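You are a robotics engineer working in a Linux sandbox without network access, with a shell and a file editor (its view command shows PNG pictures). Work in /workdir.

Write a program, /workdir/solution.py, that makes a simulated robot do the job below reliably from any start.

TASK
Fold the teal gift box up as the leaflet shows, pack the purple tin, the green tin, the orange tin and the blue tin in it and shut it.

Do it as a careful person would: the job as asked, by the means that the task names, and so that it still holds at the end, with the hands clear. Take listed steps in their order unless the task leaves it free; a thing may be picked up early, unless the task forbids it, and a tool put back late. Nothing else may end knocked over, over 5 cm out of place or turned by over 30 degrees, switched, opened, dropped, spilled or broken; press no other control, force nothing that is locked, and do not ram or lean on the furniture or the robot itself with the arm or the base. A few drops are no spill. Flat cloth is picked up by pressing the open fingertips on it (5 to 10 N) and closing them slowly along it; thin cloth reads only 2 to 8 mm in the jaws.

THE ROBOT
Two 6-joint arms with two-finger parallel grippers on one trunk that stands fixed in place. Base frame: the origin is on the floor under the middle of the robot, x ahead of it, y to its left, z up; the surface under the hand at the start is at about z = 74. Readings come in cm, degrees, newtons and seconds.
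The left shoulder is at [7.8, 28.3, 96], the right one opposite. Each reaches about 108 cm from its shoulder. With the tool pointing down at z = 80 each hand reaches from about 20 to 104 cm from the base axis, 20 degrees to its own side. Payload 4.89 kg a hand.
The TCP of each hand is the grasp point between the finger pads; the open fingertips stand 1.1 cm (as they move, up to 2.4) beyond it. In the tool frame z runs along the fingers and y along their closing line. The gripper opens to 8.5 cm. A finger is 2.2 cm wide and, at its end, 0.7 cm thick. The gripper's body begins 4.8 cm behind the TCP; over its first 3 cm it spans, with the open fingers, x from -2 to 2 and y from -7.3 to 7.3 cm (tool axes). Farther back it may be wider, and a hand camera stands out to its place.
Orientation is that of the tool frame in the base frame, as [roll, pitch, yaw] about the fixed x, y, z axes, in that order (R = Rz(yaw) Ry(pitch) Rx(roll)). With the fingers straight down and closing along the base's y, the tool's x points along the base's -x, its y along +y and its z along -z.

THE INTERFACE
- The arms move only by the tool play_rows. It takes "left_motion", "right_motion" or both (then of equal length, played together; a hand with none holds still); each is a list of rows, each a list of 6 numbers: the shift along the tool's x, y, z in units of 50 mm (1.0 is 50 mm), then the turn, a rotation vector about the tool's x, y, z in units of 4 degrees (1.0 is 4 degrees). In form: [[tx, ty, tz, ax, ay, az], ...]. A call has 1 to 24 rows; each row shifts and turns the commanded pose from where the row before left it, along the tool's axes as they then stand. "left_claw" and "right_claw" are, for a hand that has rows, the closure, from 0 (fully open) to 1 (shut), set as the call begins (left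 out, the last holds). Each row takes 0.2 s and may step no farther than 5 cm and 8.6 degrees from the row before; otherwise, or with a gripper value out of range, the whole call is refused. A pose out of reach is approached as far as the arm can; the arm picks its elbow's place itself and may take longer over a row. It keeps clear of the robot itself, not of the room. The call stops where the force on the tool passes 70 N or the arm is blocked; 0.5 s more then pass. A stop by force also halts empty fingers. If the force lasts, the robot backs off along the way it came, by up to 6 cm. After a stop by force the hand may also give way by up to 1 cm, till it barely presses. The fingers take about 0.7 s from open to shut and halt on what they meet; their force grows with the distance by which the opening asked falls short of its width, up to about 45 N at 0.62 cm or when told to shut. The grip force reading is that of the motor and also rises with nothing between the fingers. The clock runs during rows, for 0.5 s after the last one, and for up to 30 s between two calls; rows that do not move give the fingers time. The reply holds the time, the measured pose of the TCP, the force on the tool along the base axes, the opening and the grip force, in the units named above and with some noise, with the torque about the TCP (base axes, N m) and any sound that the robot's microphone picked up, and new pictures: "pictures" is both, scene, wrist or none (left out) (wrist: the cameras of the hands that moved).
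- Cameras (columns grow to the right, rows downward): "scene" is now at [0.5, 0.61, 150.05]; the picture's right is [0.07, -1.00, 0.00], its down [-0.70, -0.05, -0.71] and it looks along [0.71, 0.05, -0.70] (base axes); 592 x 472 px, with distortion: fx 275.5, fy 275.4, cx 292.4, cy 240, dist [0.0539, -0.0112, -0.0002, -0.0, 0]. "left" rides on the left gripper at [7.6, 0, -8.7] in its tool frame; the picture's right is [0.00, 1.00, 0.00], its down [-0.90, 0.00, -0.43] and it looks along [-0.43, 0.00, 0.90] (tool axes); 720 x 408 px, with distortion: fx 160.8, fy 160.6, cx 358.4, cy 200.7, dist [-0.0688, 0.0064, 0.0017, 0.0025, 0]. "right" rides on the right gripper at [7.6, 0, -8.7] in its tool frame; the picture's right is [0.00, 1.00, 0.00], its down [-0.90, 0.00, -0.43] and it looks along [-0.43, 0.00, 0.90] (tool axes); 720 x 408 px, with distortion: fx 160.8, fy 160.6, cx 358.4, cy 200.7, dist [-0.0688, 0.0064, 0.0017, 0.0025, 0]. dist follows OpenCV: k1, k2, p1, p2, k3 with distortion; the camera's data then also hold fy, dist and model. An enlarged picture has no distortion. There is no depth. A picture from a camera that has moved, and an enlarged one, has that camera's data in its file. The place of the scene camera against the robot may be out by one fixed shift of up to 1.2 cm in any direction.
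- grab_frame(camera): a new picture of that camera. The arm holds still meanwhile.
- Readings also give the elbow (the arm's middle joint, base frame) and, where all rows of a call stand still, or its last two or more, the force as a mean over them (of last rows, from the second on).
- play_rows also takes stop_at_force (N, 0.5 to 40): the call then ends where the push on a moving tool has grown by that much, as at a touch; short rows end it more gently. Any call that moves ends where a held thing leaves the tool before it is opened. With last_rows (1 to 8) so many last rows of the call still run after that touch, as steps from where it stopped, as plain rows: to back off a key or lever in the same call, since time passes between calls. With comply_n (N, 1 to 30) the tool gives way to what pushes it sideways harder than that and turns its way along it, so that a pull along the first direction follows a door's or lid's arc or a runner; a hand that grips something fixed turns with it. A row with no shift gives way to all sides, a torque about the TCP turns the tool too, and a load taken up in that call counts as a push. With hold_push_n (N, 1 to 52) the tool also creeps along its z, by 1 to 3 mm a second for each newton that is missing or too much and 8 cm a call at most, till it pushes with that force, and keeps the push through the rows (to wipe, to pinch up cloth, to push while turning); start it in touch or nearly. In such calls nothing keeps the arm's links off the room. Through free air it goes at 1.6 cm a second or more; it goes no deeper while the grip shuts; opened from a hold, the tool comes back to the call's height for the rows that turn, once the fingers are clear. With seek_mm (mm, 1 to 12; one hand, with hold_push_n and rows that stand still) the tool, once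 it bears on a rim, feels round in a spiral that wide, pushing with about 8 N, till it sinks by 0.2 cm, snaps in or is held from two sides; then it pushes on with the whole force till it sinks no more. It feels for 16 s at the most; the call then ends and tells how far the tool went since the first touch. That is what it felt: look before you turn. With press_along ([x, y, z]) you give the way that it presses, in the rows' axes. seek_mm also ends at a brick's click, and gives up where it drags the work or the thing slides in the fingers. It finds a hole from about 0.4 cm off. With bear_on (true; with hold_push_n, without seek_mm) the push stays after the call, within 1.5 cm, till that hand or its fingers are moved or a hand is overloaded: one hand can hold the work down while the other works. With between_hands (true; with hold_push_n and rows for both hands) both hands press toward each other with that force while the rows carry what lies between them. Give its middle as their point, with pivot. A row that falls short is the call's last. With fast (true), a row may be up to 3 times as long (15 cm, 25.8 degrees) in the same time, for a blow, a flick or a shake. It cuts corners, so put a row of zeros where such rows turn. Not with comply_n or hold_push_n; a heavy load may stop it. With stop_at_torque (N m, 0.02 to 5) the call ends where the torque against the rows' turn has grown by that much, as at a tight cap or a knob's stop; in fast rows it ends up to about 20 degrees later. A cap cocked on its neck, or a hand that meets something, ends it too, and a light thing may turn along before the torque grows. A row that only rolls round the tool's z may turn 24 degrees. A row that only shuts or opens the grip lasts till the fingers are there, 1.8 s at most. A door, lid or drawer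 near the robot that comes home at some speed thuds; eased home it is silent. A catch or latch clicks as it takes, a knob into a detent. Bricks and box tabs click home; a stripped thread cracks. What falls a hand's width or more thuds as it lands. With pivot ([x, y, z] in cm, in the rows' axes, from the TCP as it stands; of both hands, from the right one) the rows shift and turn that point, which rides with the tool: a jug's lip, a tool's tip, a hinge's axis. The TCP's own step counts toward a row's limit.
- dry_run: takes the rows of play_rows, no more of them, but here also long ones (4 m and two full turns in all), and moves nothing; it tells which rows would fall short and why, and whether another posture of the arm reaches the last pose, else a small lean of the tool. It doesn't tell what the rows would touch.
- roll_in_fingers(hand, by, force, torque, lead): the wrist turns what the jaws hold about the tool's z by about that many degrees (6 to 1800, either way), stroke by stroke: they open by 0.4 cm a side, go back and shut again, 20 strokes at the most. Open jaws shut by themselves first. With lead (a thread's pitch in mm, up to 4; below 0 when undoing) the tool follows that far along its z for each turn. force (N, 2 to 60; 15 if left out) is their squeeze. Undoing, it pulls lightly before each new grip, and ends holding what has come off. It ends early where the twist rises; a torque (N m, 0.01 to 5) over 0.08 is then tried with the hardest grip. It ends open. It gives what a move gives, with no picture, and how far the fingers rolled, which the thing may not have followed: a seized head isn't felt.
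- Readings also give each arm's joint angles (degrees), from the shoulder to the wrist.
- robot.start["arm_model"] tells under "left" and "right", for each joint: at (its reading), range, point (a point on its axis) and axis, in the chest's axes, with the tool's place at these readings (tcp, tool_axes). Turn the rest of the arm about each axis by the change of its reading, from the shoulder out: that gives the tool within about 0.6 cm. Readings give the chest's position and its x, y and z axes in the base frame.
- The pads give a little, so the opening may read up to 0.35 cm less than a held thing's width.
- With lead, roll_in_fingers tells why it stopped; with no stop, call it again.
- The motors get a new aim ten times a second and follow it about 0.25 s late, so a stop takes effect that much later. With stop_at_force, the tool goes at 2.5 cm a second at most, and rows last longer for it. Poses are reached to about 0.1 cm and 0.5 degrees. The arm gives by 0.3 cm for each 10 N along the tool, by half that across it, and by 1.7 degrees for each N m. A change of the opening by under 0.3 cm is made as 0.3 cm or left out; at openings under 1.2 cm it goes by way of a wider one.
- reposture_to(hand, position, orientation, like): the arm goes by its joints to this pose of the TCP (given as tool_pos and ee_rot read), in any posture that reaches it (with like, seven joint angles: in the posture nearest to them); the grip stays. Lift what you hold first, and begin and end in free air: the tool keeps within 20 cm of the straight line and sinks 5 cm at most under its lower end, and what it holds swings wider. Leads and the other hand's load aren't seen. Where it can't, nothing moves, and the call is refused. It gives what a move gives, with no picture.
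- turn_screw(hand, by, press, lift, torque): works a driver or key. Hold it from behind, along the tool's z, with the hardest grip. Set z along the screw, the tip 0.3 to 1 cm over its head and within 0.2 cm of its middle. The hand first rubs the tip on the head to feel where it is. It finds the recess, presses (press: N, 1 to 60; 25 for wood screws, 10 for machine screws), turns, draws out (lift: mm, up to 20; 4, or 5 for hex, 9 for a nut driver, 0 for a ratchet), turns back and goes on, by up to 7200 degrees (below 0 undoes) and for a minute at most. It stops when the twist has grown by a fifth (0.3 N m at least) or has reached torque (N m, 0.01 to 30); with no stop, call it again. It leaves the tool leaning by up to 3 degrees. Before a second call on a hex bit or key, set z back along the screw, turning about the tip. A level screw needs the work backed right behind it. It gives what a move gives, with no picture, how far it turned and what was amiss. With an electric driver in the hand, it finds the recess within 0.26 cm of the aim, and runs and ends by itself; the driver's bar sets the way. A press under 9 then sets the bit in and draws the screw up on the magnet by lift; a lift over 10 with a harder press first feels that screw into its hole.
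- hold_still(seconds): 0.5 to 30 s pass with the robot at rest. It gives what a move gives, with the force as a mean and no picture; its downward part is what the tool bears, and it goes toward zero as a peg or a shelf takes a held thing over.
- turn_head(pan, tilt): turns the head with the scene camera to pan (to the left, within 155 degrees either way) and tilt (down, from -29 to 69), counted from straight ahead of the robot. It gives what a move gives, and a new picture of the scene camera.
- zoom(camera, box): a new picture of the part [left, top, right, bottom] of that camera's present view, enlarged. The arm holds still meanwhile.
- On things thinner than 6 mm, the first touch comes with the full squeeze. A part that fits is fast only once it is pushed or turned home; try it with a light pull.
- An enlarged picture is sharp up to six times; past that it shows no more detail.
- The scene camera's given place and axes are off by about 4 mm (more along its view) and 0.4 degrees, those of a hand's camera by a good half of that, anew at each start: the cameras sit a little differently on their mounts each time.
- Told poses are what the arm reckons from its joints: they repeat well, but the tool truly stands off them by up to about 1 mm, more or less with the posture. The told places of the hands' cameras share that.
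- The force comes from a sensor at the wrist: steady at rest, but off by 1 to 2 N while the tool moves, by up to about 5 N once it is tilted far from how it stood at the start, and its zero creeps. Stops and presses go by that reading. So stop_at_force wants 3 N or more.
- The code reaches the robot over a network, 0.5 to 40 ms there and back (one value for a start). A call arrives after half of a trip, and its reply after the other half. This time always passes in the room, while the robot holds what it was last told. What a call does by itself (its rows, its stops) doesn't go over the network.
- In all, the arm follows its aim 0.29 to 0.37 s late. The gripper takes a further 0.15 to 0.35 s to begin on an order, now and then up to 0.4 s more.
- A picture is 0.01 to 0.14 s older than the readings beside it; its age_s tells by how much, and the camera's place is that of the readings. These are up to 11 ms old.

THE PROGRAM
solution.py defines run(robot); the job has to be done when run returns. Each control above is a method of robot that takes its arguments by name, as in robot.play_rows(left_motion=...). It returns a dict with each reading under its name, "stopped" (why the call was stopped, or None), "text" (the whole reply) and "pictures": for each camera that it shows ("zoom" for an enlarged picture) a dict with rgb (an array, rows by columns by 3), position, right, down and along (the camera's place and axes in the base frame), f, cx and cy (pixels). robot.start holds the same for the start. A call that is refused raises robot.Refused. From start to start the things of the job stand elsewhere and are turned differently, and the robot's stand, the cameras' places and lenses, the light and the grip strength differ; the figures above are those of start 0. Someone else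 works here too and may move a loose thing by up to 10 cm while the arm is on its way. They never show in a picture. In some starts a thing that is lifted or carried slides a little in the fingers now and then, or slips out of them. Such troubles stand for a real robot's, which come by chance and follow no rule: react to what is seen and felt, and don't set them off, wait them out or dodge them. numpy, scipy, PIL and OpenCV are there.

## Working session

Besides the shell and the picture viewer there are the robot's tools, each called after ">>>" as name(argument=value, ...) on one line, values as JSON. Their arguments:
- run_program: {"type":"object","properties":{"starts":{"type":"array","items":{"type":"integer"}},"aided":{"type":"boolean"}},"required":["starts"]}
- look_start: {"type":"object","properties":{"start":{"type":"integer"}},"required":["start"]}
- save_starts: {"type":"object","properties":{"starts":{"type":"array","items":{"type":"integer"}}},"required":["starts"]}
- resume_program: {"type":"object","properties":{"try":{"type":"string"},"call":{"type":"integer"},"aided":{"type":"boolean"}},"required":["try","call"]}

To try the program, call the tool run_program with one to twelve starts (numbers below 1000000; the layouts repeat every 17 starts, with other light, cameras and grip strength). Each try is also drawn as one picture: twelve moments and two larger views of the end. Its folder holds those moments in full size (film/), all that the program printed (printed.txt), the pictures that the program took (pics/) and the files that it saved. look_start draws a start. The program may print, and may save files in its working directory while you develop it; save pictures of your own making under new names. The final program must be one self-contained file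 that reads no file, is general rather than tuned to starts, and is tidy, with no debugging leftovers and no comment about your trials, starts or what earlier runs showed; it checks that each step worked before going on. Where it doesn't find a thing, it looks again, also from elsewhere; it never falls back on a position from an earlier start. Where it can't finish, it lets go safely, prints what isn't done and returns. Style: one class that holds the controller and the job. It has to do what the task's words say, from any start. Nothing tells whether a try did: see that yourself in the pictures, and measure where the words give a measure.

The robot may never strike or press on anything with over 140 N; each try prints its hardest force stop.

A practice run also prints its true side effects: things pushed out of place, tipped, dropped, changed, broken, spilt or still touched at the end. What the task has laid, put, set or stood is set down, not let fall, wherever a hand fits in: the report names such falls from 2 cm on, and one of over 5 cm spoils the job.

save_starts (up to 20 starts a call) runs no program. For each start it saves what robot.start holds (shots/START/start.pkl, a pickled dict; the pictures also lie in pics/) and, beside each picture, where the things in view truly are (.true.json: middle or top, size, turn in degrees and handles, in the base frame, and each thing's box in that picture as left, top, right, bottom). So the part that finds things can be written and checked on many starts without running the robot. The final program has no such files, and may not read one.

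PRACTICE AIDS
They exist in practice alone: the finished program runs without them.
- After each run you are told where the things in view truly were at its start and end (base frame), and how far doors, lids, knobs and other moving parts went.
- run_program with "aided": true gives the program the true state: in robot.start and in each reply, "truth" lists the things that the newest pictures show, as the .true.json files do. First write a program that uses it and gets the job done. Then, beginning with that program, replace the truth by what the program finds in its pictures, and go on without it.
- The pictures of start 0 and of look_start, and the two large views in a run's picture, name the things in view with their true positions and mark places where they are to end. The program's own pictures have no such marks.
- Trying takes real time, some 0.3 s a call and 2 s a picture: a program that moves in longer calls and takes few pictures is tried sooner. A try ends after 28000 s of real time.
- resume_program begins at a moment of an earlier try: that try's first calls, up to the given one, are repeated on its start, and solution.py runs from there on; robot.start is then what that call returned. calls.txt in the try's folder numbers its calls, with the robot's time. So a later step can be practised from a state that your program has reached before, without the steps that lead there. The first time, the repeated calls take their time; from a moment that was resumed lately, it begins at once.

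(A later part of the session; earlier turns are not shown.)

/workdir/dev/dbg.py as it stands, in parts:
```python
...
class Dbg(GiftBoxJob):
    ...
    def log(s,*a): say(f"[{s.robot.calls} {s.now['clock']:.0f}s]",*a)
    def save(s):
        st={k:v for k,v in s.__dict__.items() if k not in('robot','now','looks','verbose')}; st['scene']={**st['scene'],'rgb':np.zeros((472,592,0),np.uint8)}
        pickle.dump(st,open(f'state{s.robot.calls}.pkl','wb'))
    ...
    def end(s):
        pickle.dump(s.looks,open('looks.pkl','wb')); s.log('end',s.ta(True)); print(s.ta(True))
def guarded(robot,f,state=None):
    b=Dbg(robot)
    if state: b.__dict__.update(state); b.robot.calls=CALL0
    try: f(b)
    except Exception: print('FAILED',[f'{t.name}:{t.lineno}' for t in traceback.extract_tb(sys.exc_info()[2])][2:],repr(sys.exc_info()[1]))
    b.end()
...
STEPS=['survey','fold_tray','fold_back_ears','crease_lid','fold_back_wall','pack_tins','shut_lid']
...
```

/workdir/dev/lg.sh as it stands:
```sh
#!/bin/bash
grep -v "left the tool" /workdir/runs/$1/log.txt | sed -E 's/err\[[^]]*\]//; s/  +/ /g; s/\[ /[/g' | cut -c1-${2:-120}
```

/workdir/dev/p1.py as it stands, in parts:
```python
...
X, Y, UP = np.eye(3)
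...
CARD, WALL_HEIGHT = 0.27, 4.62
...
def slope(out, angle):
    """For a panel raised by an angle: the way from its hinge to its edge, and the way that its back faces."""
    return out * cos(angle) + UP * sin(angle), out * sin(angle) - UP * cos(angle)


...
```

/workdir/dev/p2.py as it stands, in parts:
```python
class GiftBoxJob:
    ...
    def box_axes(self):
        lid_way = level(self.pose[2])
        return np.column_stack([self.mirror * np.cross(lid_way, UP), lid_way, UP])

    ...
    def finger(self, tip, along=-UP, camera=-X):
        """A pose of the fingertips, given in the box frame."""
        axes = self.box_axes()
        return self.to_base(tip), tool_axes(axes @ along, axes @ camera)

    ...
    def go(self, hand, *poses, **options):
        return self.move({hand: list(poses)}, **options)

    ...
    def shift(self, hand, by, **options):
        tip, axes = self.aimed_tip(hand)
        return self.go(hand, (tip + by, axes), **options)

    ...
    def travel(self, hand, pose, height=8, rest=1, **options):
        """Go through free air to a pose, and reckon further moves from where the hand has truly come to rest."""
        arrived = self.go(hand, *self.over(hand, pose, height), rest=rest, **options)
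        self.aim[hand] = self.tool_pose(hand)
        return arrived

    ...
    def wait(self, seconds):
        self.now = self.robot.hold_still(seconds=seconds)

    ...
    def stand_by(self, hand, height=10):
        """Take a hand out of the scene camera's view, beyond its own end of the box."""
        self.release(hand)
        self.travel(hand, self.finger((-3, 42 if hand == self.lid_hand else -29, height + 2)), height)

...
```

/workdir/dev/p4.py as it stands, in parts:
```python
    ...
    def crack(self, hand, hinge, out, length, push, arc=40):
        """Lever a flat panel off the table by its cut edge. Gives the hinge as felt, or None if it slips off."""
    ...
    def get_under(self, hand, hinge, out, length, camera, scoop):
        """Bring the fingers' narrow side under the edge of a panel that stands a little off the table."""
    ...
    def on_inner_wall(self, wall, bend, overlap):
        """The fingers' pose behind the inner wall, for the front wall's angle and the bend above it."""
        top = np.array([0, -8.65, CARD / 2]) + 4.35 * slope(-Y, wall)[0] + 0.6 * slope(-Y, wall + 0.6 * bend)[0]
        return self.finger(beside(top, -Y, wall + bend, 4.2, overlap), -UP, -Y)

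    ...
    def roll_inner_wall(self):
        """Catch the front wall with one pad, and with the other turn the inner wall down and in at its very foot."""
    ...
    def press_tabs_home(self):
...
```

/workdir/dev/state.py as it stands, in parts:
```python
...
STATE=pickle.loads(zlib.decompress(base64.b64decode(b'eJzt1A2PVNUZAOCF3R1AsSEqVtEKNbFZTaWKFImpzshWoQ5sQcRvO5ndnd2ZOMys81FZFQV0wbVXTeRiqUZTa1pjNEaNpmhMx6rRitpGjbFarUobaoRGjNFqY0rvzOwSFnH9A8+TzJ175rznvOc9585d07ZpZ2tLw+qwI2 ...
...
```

```bash
cd /workdir/dev
cat > x1.py <<'EOF'
def lift(s,arc=42):
    hand=s.front_hand
    for _ in range(3):
        if s.crack(hand, np.array([0, -13.0, CARD / 2]), -Y, 4.8, 19, arc=arc) is not None: break
    s.get_under(hand, np.array([0, -8.5, CARD / 2]), -Y, 9.15, -Y, 1.15)
    steps = ((5, 42, 2), (15, 42, 2.3), (30, 40, 2.3), (45, 35, 2.3), (60, 28, 2.2),(75, 20, 2), (88, 15, 1.8), (90, 30, 1.6))
    s.go(hand, *[s.on_inner_wall(*step) for step in steps], step=0.8, rest=2)
    s.go(hand, s.on_inner_wall(60,25,1.5), s.on_inner_wall(45,20,-2),rest=1)
def pinch_top(s,wall,top,back=0.0):
    up=slope(-Y,wall+top)[0]
    return s.finger(np.array([0,-8.65,CARD/2])+4.35*slope(-Y,wall)[0]+up*(DEPTH+back),-up)
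def crease(s,end=(28,100)):
    hand=s.front_hand
    s.travel(hand,pinch_top(s,50,12,5.5),10,opening=3.4)
    s.go(hand,pinch_top(s,50,12),step=1.5,rest=2)
    s.go(hand,pinch_top(s,50,12),opening=0,rest=4)
    W=np.linspace(50,end[0],13); T=np.linspace(12,end[1],13)
    for k in range(1,13,3): s.go(hand,*[pinch_top(s,w,t) for w,t in zip(W[k:k+3],T[k:k+3])],rest=2)
    s.wait(3)
    s.go(hand,*[pinch_top(s,w,t) for w,t in zip(np.linspace(end[0],45,5),np.linspace(end[1],65,5))],rest=2)
    s.go(hand,pinch_top(s,45,65),opening=3.4,rest=3)
    s.go(hand,pinch_top(s,45,65,6),rest=1)
EOF
cat > r.py <<'EOF'
DEPTH=0.25
def run(robot):
    def f(b):
        b.verbose=('lift','crease','roll_inner_wall','press_tabs_home')
        lift(b); b.save()
        crease(b); b.save()
        b.log(b.roll_inner_wall())
        b.press_tabs_home()
        b.stand_by(b.front_hand)
    guarded(robot,f,STATE)
EOF
./mk.sh p1.py p2.py p3.py p4.py dbg.py state.py x1.py r.py
```

```text
(no output)
```

>>> resume_program(try="108_start337", call=83, aided=true)

```text
start 337: the program ran to its end; ended at 292 s after 50 calls; force stops 0; side effects: wj box is still touched; picture: runs/110_start337/film.png
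truly, at the start (base frame, cm): teal gift box middle [75.7, 4.3, 74.1], turned 177.0 degrees; purple tin middle [92.6, -24.8, 75.1], turned -34.0 degrees; teal gift box inside top [75.7, 4.1, 74.3], turned 177.0 degrees; green tin middle [82.5, 43.5, 75.1], turned -1.0 degrees; orange tin middle [67.3, -34.9, 75.1], turned 80.0 degrees; blue tin middle [69.4, 31.8, 75.1], turned -151.0 degrees; teal gift box right front ear middle [66.0, 15.8, 74.1], turned to -0.0 degrees (shut 90.0, open 0.0); teal gift box inner wall middle [76.5, 20.1, 74.1], turned to 0.0 degrees (shut 90.0, open 0.0); teal gift box wall top middle [76.4, 17.6, 74.1], turned to -0.0 degrees (shut 90.0, open 0.0); teal gift box right lid wing middle [65.4, -16.6, 74.1], turned to 0.0 degrees (shut 90.0, open 0.0); teal gift box front wall middle [76.2, 15.1, 74.1], turned to -0.0 degrees (shut 90.0, open 0.0); teal gift box right back ear middle [64.9, -6.0, 74.1], turned to 0.0 degrees (shut 90.0, open 0.0); teal gift box right side middle [65.4, 4.8, 74.1], turned to 0.0 degrees (shut 90.0, open 0.0); teal gift box lid middle [74.7, -16.8, 74.1], turned to 0.0 degrees (shut 90.0, open 0.0); teal gift box back wall middle [75.2, -6.5, 74.1], turned to -0.0 degrees (shut 90.0, open 0.0); teal gift box lid flap middle [74.3, -26.6, 74.1], turned to 0.0 degrees (shut 90.0, open 0.0)
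truly, at the end (base frame, cm): teal gift box middle [70.8, 7.2, 74.1], turned -179.0 degrees; purple tin middle [92.6, -24.8, 75.1], turned -34.0 degrees; teal gift box inside top [70.8, 7.0, 74.3], turned -179.0 degrees; orange tin middle [67.3, -34.9, 75.1], turned 80.0 degrees; blue tin middle [69.4, 31.8, 75.1], turned -151.0 degrees; teal gift box back wall middle [70.9, -3.6, 74.2], turned to 0.9 degrees (shut 90.0, open 0.0); teal gift box right back ear middle [62.5, -3.6, 76.3], turned to -0.4 degrees (shut 90.0, open 0.0); teal gift box left back ear middle [79.3, -3.5, 76.3], turned to -0.4 degrees (shut 90.0, open 0.0); teal gift box right side middle [62.4, 7.1, 76.3], turned to 83.5 degrees (shut 90.0, open 0.0); teal gift box left side middle [79.2, 7.3, 76.3], turned to 83.8 degrees (shut 90.0, open 0.0); teal gift box right front ear middle [65.0, 15.3, 76.6], turned to 92.6 degrees (shut 90.0, open 0.0); teal gift box left front ear middle [76.4, 15.5, 76.6], turned to 91.8 degrees (shut 90.0, open 0.0); teal gift box lid middle [71.0, -13.9, 74.2], turned to -1.0 degrees (shut 90.0, open 0.0); teal gift box inner wall middle [70.7, 17.0, 79.1], turned to 68.6 degrees (shut 90.0, open 0.0); teal gift box front wall middle [70.7, 17.3, 75.8], turned to 48.0 degrees (shut 90.0, open 0.0); teal gift box wall top middle [70.7, 18.8, 77.7], turned to 34.1 degrees (shut 90.0, open 0.0)
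truly, parts that move: teal gift box right front ear turns from 90 (shut) to 0 (open) degrees: -0 at the start, -12.4 to 161 on the way, 92.6 at the end; teal gift box inner wall turns from 90 (shut) to 0 (open) degrees: 0 at the start, 0 to 121.2 on the way, 68.6 at the end; teal gift box wall top turns from 90 (shut) to 0 (open) degrees: -0 at the start, -0 to 69.3 on the way, 34.1 at the end; teal gift box right lid wing turns from 90 (shut) to 0 (open) degrees: 0 at the start, 0 to 0.1 on the way, 0.1 at the end; teal gift box front wall turns from 90 (shut) to 0 (open) degrees: -0 at the start, -0.2 to 90.6 on the way, 48 at the end; teal gift box right back ear turns from 90 (shut) to 0 (open) degrees: 0 at the start, -12.4 to 0.6 on the way, -0.4 at the end; teal gift box right side turns from 90 (shut) to 0 (open) degrees: 0 at the start, 0 to 140.3 on the way, 83.5 at the end; teal gift box lid turns from 90 (shut) to 0 (open) degrees: 0 at the start, -1 to 0.1 on the way, -1 at the end
nS84 fS84 nFe93 fFe92 FW48 WT35 IW69
```

```bash
cd /workdir; dev/lg.sh $(ls runs | tail -1) 150
```

```text
[84 187s] l tip [0.00 -19.18 0.67] F [0.16 0.14 -0.66] w0.00 nS80 fS79 nFe93 fFe92
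[85 189s] l tip [-0.00 -19.26 -0.02] F [-2.02 -0.14 4.08] w0.00 
[86 192s] l tip [0.12 -18.33 -0.01] F [-1.14 -6.13 5.72] w0.00 
[87 194s] l tip [0.12 -18.22 0.00] F [-2.38 -16.26 6.21] w0.00 
[88 196s] l tip [0.13 -18.19 0.00] F [-2.49 -17.56 6.36] w0.00 
[89 198s] l tip [0.12 -16.51 3.43] F [-0.82 -9.50 5.02] w0.00 WT17 IW36
[89 198s] crack felt -0.16 F [-0.82 -9.50 5.02]
[92 208s] l tip [0.01 -8.52 7.39] F [-0.16 -1.23 1.61] w0.00 FW82 WT14 IW32
[93 209s] l tip [0.00 -15.15 9.44] F [-0.30 0.20 -0.10] w0.00 FW40 WT6 IW19
[94 213s] l tip [0.03 -14.17 8.48] F [0.20 0.40 -0.20] w3.38 
[95 215s] l tip [-0.07 -11.58 3.74] F [0.06 0.13 -0.02] w3.38 
[96 216s] l tip [-0.02 -11.72 3.79] F [-0.59 -2.37 0.68] w0.27 FW50 WT2 IW10
[97 218s] l tip [-0.01 -11.91 3.62] F [-1.78 -3.15 4.29] w0.30 FW46 WT12 IW20
[98 220s] l tip [-0.02 -12.04 3.50] F [-2.37 -3.70 7.41] w0.30 FW43 WT20 IW31
[99 222s] l tip [0.01 -12.31 3.14] F [-2.27 -4.78 8.29] w0.30 FW35 WT41 IW36
[100 223s] l tip [0.00 -12.44 2.69] F [1.86 -4.38 7.28] w0.30 FW27 WT65
[101 227s] held 3 F [-0.95 -4.11 6.72] WT69 IW32
[102 229s] l tip [0.03 -11.78 3.62] F [1.48 -3.52 3.27] w0.27 FW43 WT48 IW19
[103 230s] l tip [-0.05 -11.67 3.46] F [-0.41 0.07 0.20] w3.38 FW40 WT37
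[104 232s] l tip [-0.02 -9.62 9.10] F [-0.00 0.40 -0.40] w3.38 
[105 235s] l tip [-0.02 -14.29 8.59] F [-0.20 0.30 0.10] w7.56 
[106 239s] l tip [-0.06 -6.75 6.12] F [-1.88 -2.81 -1.10] w7.60 FW76
[107 241s] l tip [-0.02 -7.24 5.58] F [-1.06 -1.64 -0.07] w5.85 FW79
[108 243s] l tip [-0.01 -7.90 4.99] F [-2.40 -5.35 0.00] w5.13 FW70 IW35
[109 245s] l tip [0.01 -7.38 4.12] F [0.11 -5.40 -0.51] w4.79 FW74 WT46 IW49
[110 248s] l tip [0.02 -6.87 3.51] F [-2.05 0.51 6.24] w4.60 nS84 fS84 nFe101 fFe102 FW84 WT42 IW65
[111 250s] l tip [0.04 -7.20 3.16] F [-5.38 -3.59 15.95] w4.26 nFe93 fFe92 FW82 WT23 IW92
[112 252s] l tip [0.03 -7.29 2.67] F [-3.13 -3.60 14.92] w3.99 nS86 nFe89 fFe88 WT17 IW106
[113 253s] l tip [0.03 -7.32 1.61] F [0.98 1.77 3.23] w3.34 nS88 fS88 FW86 WT20 IW118
[116 258s] l tip [0.05 -7.41 0.52] F [-1.18 0.05 1.80] w2.93 WT46 IW103
[119 262s] l tip [0.00 -7.67 0.37] F [-0.33 4.10 -2.00] w2.36 FW89 WT48 IW110
[120 264s] l tip [-0.02 -8.11 0.34] F [-0.06 3.73 -2.21] w1.60 WT51 IW120
[121 265s] l tip [-0.05 -8.30 0.41] F [0.43 5.28 -0.82] w0.91 FW91 WT58 IW121
[122 267s] l tip [-0.02 -8.38 0.62] F [0.07 2.08 0.05] w4.52 FW88 WT51 IW101
[123 268s] True
[124 271s] l tip [-0.00 -8.35 5.36] F [-0.24 0.78 0.56] w0.00 nS84 fS84 FW51 WT36 IW76
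[125 274s] l tip [0.03 -8.33 4.50] F [-10.16 0.06 32.91] w0.00 nS90 fS90 fFe91 FW49 WT39 IW86
[127 277s] l tip [-4.55 -8.43 5.42] F [0.11 0.98 0.76] w0.00 nS84 fS84 WT36 IW76
[128 281s] l tip [-4.46 -8.27 4.50] F [-10.39 -2.95 33.52] w0.00 nS90 fS90 nFe97 fFe97 WT40 IW86
[130 284s] l tip [4.59 -8.29 5.42] F [-0.09 0.32 0.10] w0.00 nS84 fS84 nFe93 fFe92 WT36 IW76
[131 288s] l tip [4.57 -8.26 4.51] F [-6.25 0.10 30.81] w0.00 nS90 fS90 nFe96 fFe95 WT40 IW86
[133 292s] scores 
[133 292s] end nS84 fS84 nFe93 fFe92 FW48 WT35 IW69
```

```bash
cd /workdir/dev; cat >> x1.py <<'EOF'
def ears(s):
    hand=s.front_hand
    s.travel(hand,s.finger((0,-8.2,6.0),-UP,-Y),8,opening=8.5)
    s.go(hand,s.finger((0,-8.2,3.7),-UP,-Y),step=0.4,rest=3)
    s.go(hand,s.finger((0,-8.2,7),-UP,-Y),rest=1)
EOF
sed -i 's/(88, 15, 1.8), (90, 30, 1.6))/(88, 15, 1.8), (92, 24, 1.7))/' x1.py
cat > r.py <<'EOF'
DEPTH=-0.1
def run(robot):
    def f(b):
        b.verbose=('ears','crease','roll_inner_wall','press_tabs_home')
        ears(b)
        lift(b); b.save()
        crease(b); b.save()
        b.log(b.roll_inner_wall())
        b.press_tabs_home()
        b.stand_by(b.front_hand)
    guarded(robot,f,STATE)
EOF
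./mk.sh p1.py p2.py p3.py p4.py dbg.py state.py x1.py r.py
```

```text
(no output)
```

>>> resume_program(try="108_start337", call=83, aided=true)

```text
start 337: the program ran to its end; ended at 303 s after 53 calls; force stops 0; side effects: wj box is still touched; picture: runs/111_start337/film.png
truly, at the start (base frame, cm): teal gift box middle [75.7, 4.3, 74.1], turned 177.0 degrees; purple tin middle [92.6, -24.8, 75.1], turned -34.0 degrees; teal gift box inside top [75.7, 4.1, 74.3], turned 177.0 degrees; green tin middle [82.5, 43.5, 75.1], turned -1.0 degrees; orange tin middle [67.3, -34.9, 75.1], turned 80.0 degrees; blue tin middle [69.4, 31.8, 75.1], turned -151.0 degrees; teal gift box right front ear middle [66.0, 15.8, 74.1], turned to -0.0 degrees (shut 90.0, open 0.0); teal gift box inner wall middle [76.5, 20.1, 74.1], turned to 0.0 degrees (shut 90.0, open 0.0); teal gift box wall top middle [76.4, 17.6, 74.1], turned to -0.0 degrees (shut 90.0, open 0.0); teal gift box right lid wing middle [65.4, -16.6, 74.1], turned to 0.0 degrees (shut 90.0, open 0.0); teal gift box front wall middle [76.2, 15.1, 74.1], turned to -0.0 degrees (shut 90.0, open 0.0); teal gift box right back ear middle [64.9, -6.0, 74.1], turned to 0.0 degrees (shut 90.0, open 0.0); teal gift box right side middle [65.4, 4.8, 74.1], turned to 0.0 degrees (shut 90.0, open 0.0); teal gift box lid middle [74.7, -16.8, 74.1], turned to 0.0 degrees (shut 90.0, open 0.0); teal gift box back wall middle [75.2, -6.5, 74.1], turned to -0.0 degrees (shut 90.0, open 0.0); teal gift box lid flap middle [74.3, -26.6, 74.1], turned to 0.0 degrees (shut 90.0, open 0.0)
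truly, at the end (base frame, cm): teal gift box middle [70.8, 7.2, 74.1], turned -179.0 degrees; purple tin middle [92.6, -24.8, 75.1], turned -34.0 degrees; teal gift box inside top [70.8, 7.0, 74.3], turned -179.0 degrees; green tin middle [82.5, 43.5, 75.1], turned -1.0 degrees; orange tin middle [67.3, -34.9, 75.1], turned 80.0 degrees; blue tin middle [69.4, 31.8, 75.1], turned -151.0 degrees; teal gift box back wall middle [70.9, -3.6, 74.2], turned to 0.8 degrees (shut 90.0, open 0.0); teal gift box right back ear middle [62.5, -3.7, 76.3], turned to -0.4 degrees (shut 90.0, open 0.0); teal gift box left back ear middle [79.3, -3.5, 76.3], turned to -0.4 degrees (shut 90.0, open 0.0); teal gift box right side middle [62.4, 7.1, 76.3], turned to 83.5 degrees (shut 90.0, open 0.0); teal gift box left side middle [79.2, 7.3, 76.3], turned to 83.8 degrees (shut 90.0, open 0.0); teal gift box right front ear middle [65.0, 15.3, 76.6], turned to 92.6 degrees (shut 90.0, open 0.0); teal gift box left front ear middle [76.4, 15.5, 76.6], turned to 91.8 degrees (shut 90.0, open 0.0); teal gift box lid middle [71.0, -13.9, 74.2], turned to -0.9 degrees (shut 90.0, open 0.0); teal gift box inner wall middle [70.7, 16.9, 79.0], turned to 63.2 degrees (shut 90.0, open 0.0); teal gift box front wall middle [70.7, 17.3, 75.7], turned to 47.2 degrees (shut 90.0, open 0.0)
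truly, parts that move: teal gift box right front ear turns from 90 (shut) to 0 (open) degrees: -0 at the start, -0 to 97.6 on the way, 92.6 at the end; teal gift box inner wall turns from 90 (shut) to 0 (open) degrees: 0 at the start, 0 to 114.7 on the way, 63.2 at the end; teal gift box wall top turns from 90 (shut) to 0 (open) degrees: -0 at the start, -0 to 80 on the way, 42.2 at the end; teal gift box right lid wing turns from 90 (shut) to 0 (open) degrees: 0 at the start, 0 to 0.1 on the way, 0.1 at the end; teal gift box front wall turns from 90 (shut) to 0 (open) degrees: -0 at the start, -0.2 to 90.2 on the way, 47.2 at the end; teal gift box right back ear turns from 90 (shut) to 0 (open) degrees: 0 at the start, -0.5 to 0 on the way, -0.4 at the end; teal gift box right side turns from 90 (shut) to 0 (open) degrees: 0 at the start, 0 to 90.3 on the way, 83.5 at the end; teal gift box lid turns from 90 (shut) to 0 (open) degrees: 0 at the start, -0.9 to 0 on the way, -0.9 at the end
nS84 fS84 nFe93 fFe92 FW47 WT42 IW63
```

```bash
cd /workdir; dev/lg.sh $(ls runs | tail -1) 150
```

```text
[84 188s] l tip [0.04 -8.24 6.03] F [-0.60 -0.10 0.20] w8.47 nS80 fS79 nFe93 fFe92
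[85 191s] l tip [0.01 -8.16 3.75] F [0.08 0.45 4.30] w8.66 nS90 fS89
[86 192s] l tip [-0.07 -8.18 6.97] F [0.30 0.50 -0.90] w8.51 nS84 fS84
[92 207s] crack felt -0.17 F [-1.52 -10.70 7.13]
[97 223s] l tip [0.08 -14.04 8.20] F [0.19 0.70 0.30] w3.38 FW39 WT6 IW21
[98 224s] l tip [-0.01 -11.35 3.40] F [-0.33 0.29 -0.35] w3.38 
[99 226s] l tip [0.02 -11.44 3.45] F [-0.34 -0.92 0.67] w0.30 FW50 IW7
[100 228s] l tip [0.01 -11.68 3.26] F [-0.99 0.11 3.34] w0.42 FW46 WT19 IW15
[101 230s] l tip [0.00 -11.95 3.07] F [-0.09 -0.24 4.13] w0.46 FW41 WT36 IW20
[102 231s] l tip [0.00 -12.26 2.69] F [1.29 -0.19 4.93] w0.42 FW34 WT59
[103 233s] l tip [0.04 -12.43 2.35] F [0.60 0.82 7.28] w0.42 FW28 WT80 IW22
[104 236s] held 3 F [2.15 1.36 6.06] 
[105 239s] l tip [0.03 -11.76 3.26] F [-1.03 -2.86 2.57] w0.34 FW43 WT57 IW12
[106 240s] l tip [-0.07 -11.74 3.13] F [-0.09 0.18 0.30] w3.38 FW39 WT44 IW16
[107 241s] l tip [-0.03 -9.66 8.82] F [-0.20 0.10 -0.50] w3.38 
[108 245s] l tip [-0.00 -14.23 8.58] F [0.80 0.41 0.00] w7.49 
[109 248s] l tip [-0.01 -6.69 6.05] F [-0.67 -3.31 -2.00] w7.52 FW78
[110 250s] l tip [-0.04 -7.22 5.52] F [-1.47 -1.95 -0.22] w5.89 
[111 252s] l tip [-0.04 -7.87 4.97] F [-2.50 -5.87 -0.07] w5.13 FW71 WT42 IW34
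[112 255s] l tip [-0.02 -7.28 4.10] F [2.37 -5.72 0.03] w4.79 FW76 WT50 IW47
[113 258s] l tip [-0.00 -6.90 3.41] F [1.08 -2.42 4.97] w4.64 nS86 fS86 nFe98 fFe96 FW84 WT56 IW55
[114 260s] l tip [-0.00 -7.12 2.89] F [-1.49 -3.69 11.34] w4.22 nFe90 fFe90 WT31 IW91
[115 262s] l tip [-0.00 -7.19 2.10] F [0.73 -0.62 2.92] w3.69 FW86 WT29 IW105
[118 267s] l tip [-0.00 -7.36 1.51] F [-1.60 0.49 0.20] w3.00 FW88 WT54 IW94
[119 269s] l tip [-0.00 -7.36 0.46] F [0.11 0.78 1.26] w3.00 WT58 IW92
[120 270s] l tip [-0.01 -7.71 0.30] F [0.06 3.50 -0.43] w2.17 IW105
[123 275s] l tip [0.02 -8.02 0.47] F [-1.12 2.59 -0.70] w1.60 fS88 WT63 IW107
[124 277s] l tip [0.03 -8.28 0.43] F [-0.61 3.19 -0.42] w0.91 nS88 FW90 WT65 IW115
[125 279s] l tip [0.00 -8.35 0.64] F [-0.76 2.16 -0.11] w4.52 FW87 WT61 IW92
[126 280s] True
[127 282s] l tip [-0.02 -8.31 5.43] F [-0.33 0.25 0.49] w0.00 nS84 fS84 nFe88 fFe88 FW52 WT44 IW67
[128 285s] l tip [0.03 -8.30 4.48] F [-9.25 0.02 32.68] w0.00 nS90 fS90 nFe90 fFe91 FW49 WT47 IW78
[130 289s] l tip [-4.53 -8.37 5.35] F [-0.57 0.31 0.45] w0.00 nS84 fS84 WT44 IW69
[131 292s] l tip [-4.45 -8.29 4.50] F [-6.63 -0.21 30.09] w0.00 nS90 fS90 nFe92 fFe93 WT48 IW77
[133 296s] l tip [4.50 -8.39 5.46] F [0.09 0.48 0.42] w0.00 nS84 fS84 WT44 IW68
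[134 299s] l tip [4.54 -8.30 4.49] F [-6.28 0.69 30.43] w0.00 nS90 fS90 nFe95 fFe94 FW47 WT48 IW77
[136 303s] scores 
[136 303s] end nS84 fS84 nFe93 fFe92 FW47 WT42 IW63
```

```bash
cd /workdir/dev
cat >> x1.py <<'EOF'
LOW=((5, 42, 2), (15, 42, 2.3), (30, 40, 2.3), (45, 35, 2.3), (60, 28, 2.2),(75, 20, 2))
def curl(s,steps,press,dy=0):
    hand=s.front_hand
    s.pose=s.pose+np.array([*(s.box_axes()[:2,1]*dy),0])
    for st in steps: s.go(hand,s.on_inner_wall(*st),step=0.8,rest=2)
    for y,z in press: s.go(hand,s.finger((0,y,z),-UP,-Y),step=0.3,rest=2)
    s.wait(3)
    s.shift(hand, 9 * UP, step=1.5,rest=1)
EOF
cat > r.py <<'EOF'
def run(robot):
    def f(s):
        s.verbose=('curl','crack')
        hand=s.front_hand
        s.crack(hand, np.array([0, -13.0, CARD / 2]), -Y, 4.8, 19, arc=46)
        s.get_under(hand, np.array([0, -8.5, CARD / 2]), -Y, 9.15, -Y, 1.15)
        s.go(hand, *[s.on_inner_wall(*step) for step in LOW], step=0.8, rest=2); s.save(); s.log('checkpoint')
        curl(s,((88, 15, 1.8), (90, 30, 1.6), (90, 50, 1.4), (90, 70, 1.3)),((-8.1, 5.7), (-8.62, 5.1),(-8.65,4.4), (-8.68, 2.9)))
    guarded(robot,f,STATE)
EOF
./mk.sh p1.py p2.py p3.py p4.py dbg.py state.py x1.py r.py
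```

```text
(no output)
```

>>> resume_program(try="108_start337", call=83, aided=true)

```text
start 337: the program ran to its end; ended at 226 s after 19 calls; force stops 0; side effects: wj box is still touched; picture: runs/112_start337/film.png
truly, at the start (base frame, cm): teal gift box middle [75.7, 4.3, 74.1], turned 177.0 degrees; purple tin middle [92.6, -24.8, 75.1], turned -34.0 degrees; teal gift box inside top [75.7, 4.1, 74.3], turned 177.0 degrees; green tin middle [82.5, 43.5, 75.1], turned -1.0 degrees; orange tin middle [67.3, -34.9, 75.1], turned 80.0 degrees; blue tin middle [69.4, 31.8, 75.1], turned -151.0 degrees; teal gift box right front ear middle [66.0, 15.8, 74.1], turned to -0.0 degrees (shut 90.0, open 0.0); teal gift box inner wall middle [76.5, 20.1, 74.1], turned to 0.0 degrees (shut 90.0, open 0.0); teal gift box wall top middle [76.4, 17.6, 74.1], turned to -0.0 degrees (shut 90.0, open 0.0); teal gift box right lid wing middle [65.4, -16.6, 74.1], turned to 0.0 degrees (shut 90.0, open 0.0); teal gift box front wall middle [76.2, 15.1, 74.1], turned to -0.0 degrees (shut 90.0, open 0.0); teal gift box right back ear middle [64.9, -6.0, 74.1], turned to 0.0 degrees (shut 90.0, open 0.0); teal gift box right side middle [65.4, 4.8, 74.1], turned to 0.0 degrees (shut 90.0, open 0.0); teal gift box lid middle [74.7, -16.8, 74.1], turned to 0.0 degrees (shut 90.0, open 0.0); teal gift box back wall middle [75.2, -6.5, 74.1], turned to -0.0 degrees (shut 90.0, open 0.0); teal gift box lid flap middle [74.3, -26.6, 74.1], turned to 0.0 degrees (shut 90.0, open 0.0)
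truly, at the end (base frame, cm): teal gift box middle [70.7, 7.2, 74.1], turned -180.0 degrees; purple tin middle [92.6, -24.8, 75.1], turned -34.0 degrees; teal gift box inside top [70.7, 7.0, 74.3], turned -180.0 degrees; green tin middle [82.5, 43.5, 75.1], turned -1.0 degrees; orange tin middle [67.3, -34.9, 75.1], turned 80.0 degrees; blue tin middle [69.4, 31.8, 75.1], turned -151.0 degrees; teal gift box back wall middle [70.8, -3.7, 74.1], turned to 0.5 degrees (shut 90.0, open 0.0); teal gift box inner wall middle [70.7, 17.2, 80.0], turned to 18.6 degrees (shut 90.0, open 0.0); teal gift box right back ear middle [62.4, -3.7, 76.3], turned to -0.4 degrees (shut 90.0, open 0.0); teal gift box left back ear middle [79.2, -3.5, 76.3], turned to -0.4 degrees (shut 90.0, open 0.0); teal gift box right side middle [62.3, 7.1, 76.3], turned to 83.5 degrees (shut 90.0, open 0.0); teal gift box left side middle [79.1, 7.2, 76.3], turned to 83.8 degrees (shut 90.0, open 0.0); teal gift box wall top middle [70.6, 18.4, 77.9], turned to 52.7 degrees (shut 90.0, open 0.0); teal gift box front wall middle [70.7, 17.2, 75.9], turned to 51.7 degrees (shut 90.0, open 0.0); teal gift box right front ear middle [65.0, 15.5, 76.6], turned to 89.1 degrees (shut 90.0, open 0.0); teal gift box left front ear middle [76.4, 15.6, 76.6], turned to 89.1 degrees (shut 90.0, open 0.0)
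truly, parts that move: teal gift box right front ear turns from 90 (shut) to 0 (open) degrees: -0 at the start, -0 to 107.5 on the way, 89.1 at the end; teal gift box inner wall turns from 90 (shut) to 0 (open) degrees: 0 at the start, 0 to 40.6 on the way, 18.6 at the end; teal gift box wall top turns from 90 (shut) to 0 (open) degrees: -0 at the start, -0 to 93.2 on the way, 52.7 at the end; teal gift box right lid wing turns from 90 (shut) to 0 (open) degrees: 0 at the start, 0 to 0.1 on the way, 0.1 at the end; teal gift box front wall turns from 90 (shut) to 0 (open) degrees: -0 at the start, -0.2 to 93.2 on the way, 51.7 at the end; teal gift box right back ear turns from 90 (shut) to 0 (open) degrees: 0 at the start, -0.5 to 0 on the way, -0.4 at the end; teal gift box right side turns from 90 (shut) to 0 (open) degrees: 0 at the start, 0 to 89.9 on the way, 83.5 at the end; teal gift box lid turns from 90 (shut) to 0 (open) degrees: 0 at the start, -0.5 to 0 on the way, -0.5 at the end
nS84 fS84 nFe89 fFe89 FW52 WT53 IW19
```

```bash
cd /workdir; dev/lg.sh $(ls runs | tail -1) 150
```

```text
[84 187s] l tip [-0.03 -19.22 0.67] F [0.11 0.18 -0.46] w0.00 nS80 fS79 nFe93 fFe92
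[85 189s] l tip [0.06 -19.19 -0.02] F [-2.17 0.05 4.00] w0.00 
[86 192s] l tip [0.16 -18.33 -0.01] F [-1.15 -7.35 5.81] w0.00 
[87 194s] l tip [0.16 -18.23 0.00] F [-2.15 -16.31 6.51] w0.00 
[88 196s] l tip [0.17 -18.20 0.00] F [-2.13 -17.68 6.57] w0.00 
[89 198s] l tip [0.17 -16.27 3.65] F [0.68 -7.82 4.82] w0.00 WT19 IW39
[89 198s] crack felt -0.15 F [0.68 -7.82 4.82]
[92 207s] checkpoint
[93 208s] l tip [0.07 -9.46 7.50] F [-0.61 -1.42 0.26] w0.00 FW75 WT15 IW30
[94 210s] l tip [0.03 -8.46 7.41] F [0.09 -1.13 0.84] w0.00 FW83
[95 211s] l tip [0.07 -7.46 6.99] F [0.98 -1.36 2.00] w0.00 nFe96 fFe96 FW92
[96 213s] l tip [0.03 -6.69 6.23] F [-0.45 -1.27 4.48] w0.00 nFe108 fFe106 FW93 WT23 IW41
[97 215s] l tip [0.02 -8.05 5.95] F [-0.37 0.97 6.16] w0.00 nFe99 fFe98 WT21 IW36
[98 217s] l tip [0.06 -8.52 5.62] F [0.41 0.68 10.34] w0.00 
[99 218s] l tip [0.09 -8.53 5.19] F [-0.95 2.08 15.29] w0.00 nFe94 fFe94 FW88 WT42 IW39
[100 221s] l tip [0.07 -8.61 4.54] F [-5.66 -0.64 34.34] w0.00 nS90 fS90 nFe89 fFe89 FW83 WT93 IW16
[101 224s] held 3 F [-5.48 -0.73 34.64] 
[102 226s] l tip [0.02 -8.74 11.90] F [-0.00 0.60 -1.10] w0.00 nS84 fS84 FW52 WT53 IW19
[102 226s] scores 
[102 226s] end nS84 fS84 nFe89 fFe89 FW52 WT53 IW19
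```

```bash
cd /workdir/dev; python3 st.py 112_start337 92; cat > v.sh <<'EOF'
#!/bin/bash
# v.sh STEPS PRESS dy dz
cd /workdir/dev
cat > r.py <<EOT
def run(robot):
    def f(s):
        s.verbose=('curl',)
        s.table+=$4
        curl(s,$1,$2,$3)
    guarded(robot,f,STATE)
EOT
./mk.sh p1.py p2.py p3.py p4.py dbg.py state.py x1.py r.py
EOF
chmod +x v.sh; cat > ll.sh <<'EOF'
#!/bin/bash
cd /workdir; dev/lg.sh $(ls runs | tail -1) 150 | grep -vE "scores|held 3|\] end" | sed -E 's/^\[[0-9]+ [0-9]+s\] . tip \[[^ ]+ / [/; s/F \[[^ ]+ /F[/; s/ w0.00//'
EOF
chmod +x ll.sh; ./v.sh "((88,15,1.8),(90,30,1.6),(90,50,1.4),(90,70,1.3))" "((-8.1,5.7),(-8.62,5.1),(-8.65,4.4),(-8.68,2.9))" 0 -0.2
```

```text
(no output)
```

>>> resume_program(try="112_start337", call=92, aided=true)

```text
start 337: the program ran to its end; ended at 226 s after 10 calls; force stops 0; side effects: wj box is still touched; picture: runs/113_start337/film.png
truly, at the start (base frame, cm): teal gift box middle [75.7, 4.3, 74.1], turned 177.0 degrees; purple tin middle [92.6, -24.8, 75.1], turned -34.0 degrees; teal gift box inside top [75.7, 4.1, 74.3], turned 177.0 degrees; green tin middle [82.5, 43.5, 75.1], turned -1.0 degrees; orange tin middle [67.3, -34.9, 75.1], turned 80.0 degrees; blue tin middle [69.4, 31.8, 75.1], turned -151.0 degrees; teal gift box right front ear middle [66.0, 15.8, 74.1], turned to -0.0 degrees (shut 90.0, open 0.0); teal gift box inner wall middle [76.5, 20.1, 74.1], turned to 0.0 degrees (shut 90.0, open 0.0); teal gift box wall top middle [76.4, 17.6, 74.1], turned to -0.0 degrees (shut 90.0, open 0.0); teal gift box right lid wing middle [65.4, -16.6, 74.1], turned to 0.0 degrees (shut 90.0, open 0.0); teal gift box front wall middle [76.2, 15.1,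 74.1], turned to -0.0 degrees (shut 90.0, open 0.0); teal gift box right back ear middle [64.9, -6.0, 74.1], turned to 0.0 degrees (shut 90.0, open 0.0); teal gift box right side middle [65.4, 4.8, 74.1], turned to 0.0 degrees (shut 90.0, open 0.0); teal gift box lid middle [74.7, -16.8, 74.1], turned to 0.0 degrees (shut 90.0, open 0.0); teal gift box back wall middle [75.2, -6.5, 74.1], turned to -0.0 degrees (shut 90.0, open 0.0); teal gift box lid flap middle [74.3, -26.6, 74.1], turned to 0.0 degrees (shut 90.0, open 0.0)
truly, at the end (base frame, cm): teal gift box middle [70.7, 7.2, 74.1], turned -180.0 degrees; purple tin middle [92.6, -24.8, 75.1], turned -34.0 degrees; teal gift box inside top [70.7, 7.0, 74.3], turned -180.0 degrees; green tin middle [82.5, 43.5, 75.1], turned -1.0 degrees; orange tin middle [67.3, -34.9, 75.1], turned 80.0 degrees; blue tin middle [69.4, 31.8, 75.1], turned -151.0 degrees; teal gift box back wall middle [70.8, -3.7, 74.1], turned to 0.5 degrees (shut 90.0, open 0.0); teal gift box inner wall middle [70.7, 17.2, 79.8], turned to 22.0 degrees (shut 90.0, open 0.0); teal gift box right back ear middle [62.4, -3.7, 76.3], turned to -0.4 degrees (shut 90.0, open 0.0); teal gift box left back ear middle [79.2, -3.5, 76.3], turned to -0.4 degrees (shut 90.0, open 0.0); teal gift box right side middle [62.3, 7.1, 76.3], turned to 83.5 degrees (shut 90.0, open 0.0); teal gift box left side middle [79.1, 7.2, 76.3], turned to 83.8 degrees (shut 90.0, open 0.0); teal gift box wall top middle [70.7, 18.5, 77.8], turned to 53.9 degrees (shut 90.0, open 0.0); teal gift box front wall middle [70.7, 17.2, 75.8], turned to 50.2 degrees (shut 90.0, open 0.0); teal gift box right front ear middle [65.0, 15.5, 76.6], turned to 88.9 degrees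 (shut 90.0, open 0.0); teal gift box left front ear middle [76.4, 15.6, 76.6], turned to 88.9 degrees (shut 90.0, open 0.0)
truly, parts that move: teal gift box right front ear turns from 90 (shut) to 0 (open) degrees: -0 at the start, -0 to 104.8 on the way, 88.9 at the end; teal gift box inner wall turns from 90 (shut) to 0 (open) degrees: 0 at the start, 0 to 49.4 on the way, 22 at the end; teal gift box wall top turns from 90 (shut) to 0 (open) degrees: -0 at the start, -0 to 95.5 on the way, 53.9 at the end; teal gift box right lid wing turns from 90 (shut) to 0 (open) degrees: 0 at the start, 0 to 0.1 on the way, 0.1 at the end; teal gift box front wall turns from 90 (shut) to 0 (open) degrees: -0 at the start, -0.2 to 92.8 on the way, 50.2 at the end; teal gift box right back ear turns from 90 (shut) to 0 (open) degrees: 0 at the start, -0.5 to 0 on the way, -0.4 at the end; teal gift box right side turns from 90 (shut) to 0 (open) degrees: 0 at the start, 0 to 90 on the way, 83.5 at the end; teal gift box lid turns from 90 (shut) to 0 (open) degrees: 0 at the start, -0.5 to 0 on the way, -0.5 at the end
nS84 fS84 nFe89 fFe89 FW50 WT54 IW22
```

```bash
/workdir/dev/ll.sh
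```

```text
 [-9.45 7.55] F[-1.40 1.58] nS80 fS79 nFe93 fFe92 FW73 WT18 IW35
 [-8.41 7.46] F[-1.10 1.68] FW82 IW33
 [-7.47 7.07] F[-1.01 2.85] FW91
 [-6.74 6.25] F[-0.46 5.25] nFe105 fFe104 FW93 WT24 IW43
 [-8.03 6.06] F[1.57 6.91] nFe93 fFe93 FW90 IW40
 [-8.53 5.74] F[2.21 12.93] FW88 WT29
 [-8.52 5.26] F[1.62 18.64] FW86 WT44 IW49
 [-8.65 4.72] F[-1.24 38.06] nS90 fS90 nFe90 fFe89 FW80 WT95 IW11
 [-8.73 11.91] F[1.00 -0.40] nS84 fS84 FW50 WT54 IW22
```

```bash
cd /workdir/dev; ./v.sh "((88,15,1.8),(90,30,1.6),(90,50,1.4),(90,70,1.3))" "((-8.1,5.7),(-8.62,5.1),(-8.65,4.4),(-8.68,2.9))" 0.25 -0.15
```

```text
(no output)
```

>>> resume_program(try="112_start337", call=92, aided=true)

```text
start 337: the program ran to its end; ended at 226 s after 10 calls; force stops 0; side effects: wj box is still touched; picture: runs/114_start337/film.png
truly, at the start (base frame, cm): teal gift box middle [75.7, 4.3, 74.1], turned 177.0 degrees; purple tin middle [92.6, -24.8, 75.1], turned -34.0 degrees; teal gift box inside top [75.7, 4.1, 74.3], turned 177.0 degrees; green tin middle [82.5, 43.5, 75.1], turned -1.0 degrees; orange tin middle [67.3, -34.9, 75.1], turned 80.0 degrees; blue tin middle [69.4, 31.8, 75.1], turned -151.0 degrees; teal gift box right front ear middle [66.0, 15.8, 74.1], turned to -0.0 degrees (shut 90.0, open 0.0); teal gift box inner wall middle [76.5, 20.1, 74.1], turned to 0.0 degrees (shut 90.0, open 0.0); teal gift box wall top middle [76.4, 17.6, 74.1], turned to -0.0 degrees (shut 90.0, open 0.0); teal gift box right lid wing middle [65.4, -16.6, 74.1], turned to 0.0 degrees (shut 90.0, open 0.0); teal gift box front wall middle [76.2, 15.1, 74.1], turned to -0.0 degrees (shut 90.0, open 0.0); teal gift box right back ear middle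 [64.9, -6.0, 74.1], turned to 0.0 degrees (shut 90.0, open 0.0); teal gift box right side middle [65.4, 4.8, 74.1], turned to 0.0 degrees (shut 90.0, open 0.0); teal gift box lid middle [74.7, -16.8, 74.1], turned to 0.0 degrees (shut 90.0, open 0.0); teal gift box back wall middle [75.2, -6.5, 74.1], turned to -0.0 degrees (shut 90.0, open 0.0); teal gift box lid flap middle [74.3, -26.6, 74.1], turned to 0.0 degrees (shut 90.0, open 0.0)
truly, at the end (base frame, cm): teal gift box middle [70.7, 7.2, 74.1], turned -180.0 degrees; purple tin middle [92.6, -24.8, 75.1], turned -34.0 degrees; teal gift box inside top [70.7, 7.0, 74.3], turned -180.0 degrees; green tin middle [82.5, 43.5, 75.1], turned -1.0 degrees; orange tin middle [67.3, -34.9, 75.1], turned 80.0 degrees; blue tin middle [69.4, 31.8, 75.1], turned -151.0 degrees; teal gift box back wall middle [70.8, -3.7, 74.1], turned to 0.5 degrees (shut 90.0, open 0.0); teal gift box inner wall middle [70.7, 17.1, 79.8], turned to 23.4 degrees (shut 90.0, open 0.0); teal gift box right back ear middle [62.4, -3.7, 76.3], turned to -0.4 degrees (shut 90.0, open 0.0); teal gift box left back ear middle [79.2, -3.5, 76.3], turned to -0.4 degrees (shut 90.0, open 0.0); teal gift box right side middle [62.3, 7.1, 76.3], turned to 83.5 degrees (shut 90.0, open 0.0); teal gift box left side middle [79.1, 7.2, 76.3], turned to 83.8 degrees (shut 90.0, open 0.0); teal gift box wall top middle [70.7, 18.4, 77.8], turned to 53.3 degrees (shut 90.0, open 0.0); teal gift box front wall middle [70.7, 17.2, 75.8], turned to 50.9 degrees (shut 90.0, open 0.0); teal gift box right front ear middle [65.0, 15.5, 76.6], turned to 88.9 degrees (shut 90.0, open 0.0); teal gift box left front ear middle [76.4, 15.6, 76.6], turned to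 88.9 degrees (shut 90.0, open 0.0)
truly, parts that move: teal gift box right front ear turns from 90 (shut) to 0 (open) degrees: -0 at the start, -0 to 112.5 on the way, 88.9 at the end; teal gift box inner wall turns from 90 (shut) to 0 (open) degrees: 0 at the start, 0 to 50.7 on the way, 23.4 at the end; teal gift box wall top turns from 90 (shut) to 0 (open) degrees: -0 at the start, -0 to 94.3 on the way, 53.3 at the end; teal gift box right lid wing turns from 90 (shut) to 0 (open) degrees: 0 at the start, 0 to 0 on the way, 0 at the end; teal gift box front wall turns from 90 (shut) to 0 (open) degrees: -0 at the start, -0 to 93.9 on the way, 50.9 at the end; teal gift box right back ear turns from 90 (shut) to 0 (open) degrees: 0 at the start, -0.5 to 0 on the way, -0.4 at the end; teal gift box right side turns from 90 (shut) to 0 (open) degrees: 0 at the start, 0 to 90.1 on the way, 83.5 at the end; teal gift box lid turns from 90 (shut) to 0 (open) degrees: 0 at the start, 0 to 0 on the way, 0 at the end
nS84 fS84 nFe89 fFe89 FW51 WT53 IW23
```

```bash
/workdir/dev/ll.sh; cd /workdir/dev; ./v.sh "((88,15,1.8),(90,30,1.6),(90,50,1.4))" "((-8.1,5.9),(-8.62,5.3),(-8.65,4.4),(-8.68,2.9))" 0.25 -0.15
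```

```text
 [-9.44 7.53] F[-1.66 1.26] nS80 fS79 nFe93 fFe92 FW75 WT17 IW34
 [-8.43 7.44] F[-1.08 1.72] FW84 IW32
 [-7.44 7.05] F[-1.56 2.09] nFe102 fFe102 FW92
 [-6.75 6.23] F[-1.84 4.15] nFe112 fFe111 WT25 IW41
 [-7.99 6.00] F[1.85 6.30] nFe94 fFe94
 [-8.47 5.63] F[2.42 10.55] nFe93 fFe92 FW88 WT33
 [-8.55 5.22] F[1.11 16.22] FW86 WT42 IW51
 [-8.62 4.68] F[-0.82 37.12] nS90 fS90 nFe90 fFe89 FW81 WT94 IW13
 [-8.70 11.88] F[0.60 -0.50] nS84 fS84 FW51 WT53 IW23
```

>>> resume_program(try="112_start337", call=92, aided=true)

```text
start 337: the program ran to its end; ended at 225 s after 9 calls; force stops 0; side effects: wj box is still touched; picture: runs/115_start337/film.png
truly, at the start (base frame, cm): teal gift box middle [75.7, 4.3, 74.1], turned 177.0 degrees; purple tin middle [92.6, -24.8, 75.1], turned -34.0 degrees; teal gift box inside top [75.7, 4.1, 74.3], turned 177.0 degrees; green tin middle [82.5, 43.5, 75.1], turned -1.0 degrees; orange tin middle [67.3, -34.9, 75.1], turned 80.0 degrees; blue tin middle [69.4, 31.8, 75.1], turned -151.0 degrees; teal gift box right front ear middle [66.0, 15.8, 74.1], turned to -0.0 degrees (shut 90.0, open 0.0); teal gift box inner wall middle [76.5, 20.1, 74.1], turned to 0.0 degrees (shut 90.0, open 0.0); teal gift box wall top middle [76.4, 17.6, 74.1], turned to -0.0 degrees (shut 90.0, open 0.0); teal gift box right lid wing middle [65.4, -16.6, 74.1], turned to 0.0 degrees (shut 90.0, open 0.0); teal gift box front wall middle [76.2, 15.1, 74.1], turned to -0.0 degrees (shut 90.0, open 0.0); teal gift box right back ear middle [64.9, -6.0, 74.1], turned to 0.0 degrees (shut 90.0, open 0.0); teal gift box right side middle [65.4, 4.8, 74.1], turned to 0.0 degrees (shut 90.0, open 0.0); teal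 gift box lid middle [74.7, -16.8, 74.1], turned to 0.0 degrees (shut 90.0, open 0.0); teal gift box back wall middle [75.2, -6.5, 74.1], turned to -0.0 degrees (shut 90.0, open 0.0); teal gift box lid flap middle [74.3, -26.6, 74.1], turned to 0.0 degrees (shut 90.0, open 0.0)
truly, at the end (base frame, cm): teal gift box middle [70.7, 7.2, 74.1], turned -180.0 degrees; purple tin middle [92.6, -24.8, 75.1], turned -34.0 degrees; teal gift box inside top [70.7, 7.0, 74.3], turned -180.0 degrees; green tin middle [82.5, 43.5, 75.1], turned -1.0 degrees; orange tin middle [67.3, -34.9, 75.1], turned 80.0 degrees; blue tin middle [69.4, 31.8, 75.1], turned -151.0 degrees; teal gift box back wall middle [70.8, -3.7, 74.1], turned to 0.5 degrees (shut 90.0, open 0.0); teal gift box inner wall middle [70.7, 17.1, 79.9], turned to 19.9 degrees (shut 90.0, open 0.0); teal gift box right back ear middle [62.4, -3.7, 76.3], turned to -0.4 degrees (shut 90.0, open 0.0); teal gift box left back ear middle [79.2, -3.5, 76.3], turned to -0.4 degrees (shut 90.0, open 0.0); teal gift box right side middle [62.3, 7.1, 76.3], turned to 83.5 degrees (shut 90.0, open 0.0); teal gift box left side middle [79.1, 7.2, 76.3], turned to 83.8 degrees (shut 90.0, open 0.0); teal gift box wall top middle [70.7, 18.4, 77.9], turned to 52.8 degrees (shut 90.0, open 0.0); teal gift box front wall middle [70.7, 17.2, 75.9], turned to 51.6 degrees (shut 90.0, open 0.0); teal gift box right front ear middle [65.0, 15.5, 76.6], turned to 89.1 degrees (shut 90.0, open 0.0); teal gift box left front ear middle [76.4, 15.6, 76.6], turned to 89.1 degrees (shut 90.0, open 0.0)
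truly, parts that move: teal gift box right front ear turns from 90 (shut) to 0 (open) degrees: -0 at the start, -0 to 102.3 on the way, 89.1 at the end; teal gift box inner wall turns from 90 (shut) to 0 (open) degrees: 0 at the start, 0 to 45.7 on the way, 19.9 at the end; teal gift box wall top turns from 90 (shut) to 0 (open) degrees: -0 at the start, -0 to 93.3 on the way, 52.8 at the end; teal gift box right lid wing turns from 90 (shut) to 0 (open) degrees: 0 at the start, 0 to 0 on the way, 0 at the end; teal gift box front wall turns from 90 (shut) to 0 (open) degrees: -0 at the start, -0 to 92.4 on the way, 51.6 at the end; teal gift box right back ear turns from 90 (shut) to 0 (open) degrees: 0 at the start, -0.5 to 0 on the way, -0.4 at the end; teal gift box right side turns from 90 (shut) to 0 (open) degrees: 0 at the start, 0 to 90.1 on the way, 83.5 at the end; teal gift box lid turns from 90 (shut) to 0 (open) degrees: 0 at the start, 0 to 0 on the way, 0 at the end
nS84 fS84 nFe89 fFe89 FW52 WT53 IW20
```

```bash
/workdir/dev/ll.sh
```

```text
 [-9.44 7.53] F[-1.66 1.26] nS80 fS79 nFe93 fFe92 FW75 WT17 IW34
 [-8.43 7.44] F[-1.08 1.72] FW84 IW32
 [-7.44 7.05] F[-1.56 2.09] nFe102 fFe102 FW92
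 [-8.05 6.24] F[0.66 7.11] WT20 IW37
 [-8.52 5.88] F[1.32 10.46] 
 [-8.48 5.25] F[2.59 15.58] nFe94 fFe94 FW89 WT43 IW46
 [-8.58 4.67] F[0.36 37.37] nS90 fS90 nFe90 fFe90 FW84 WT93 IW17
 [-8.66 11.93] F[0.19 -1.20] nS84 fS84 FW52 WT53 IW20
```

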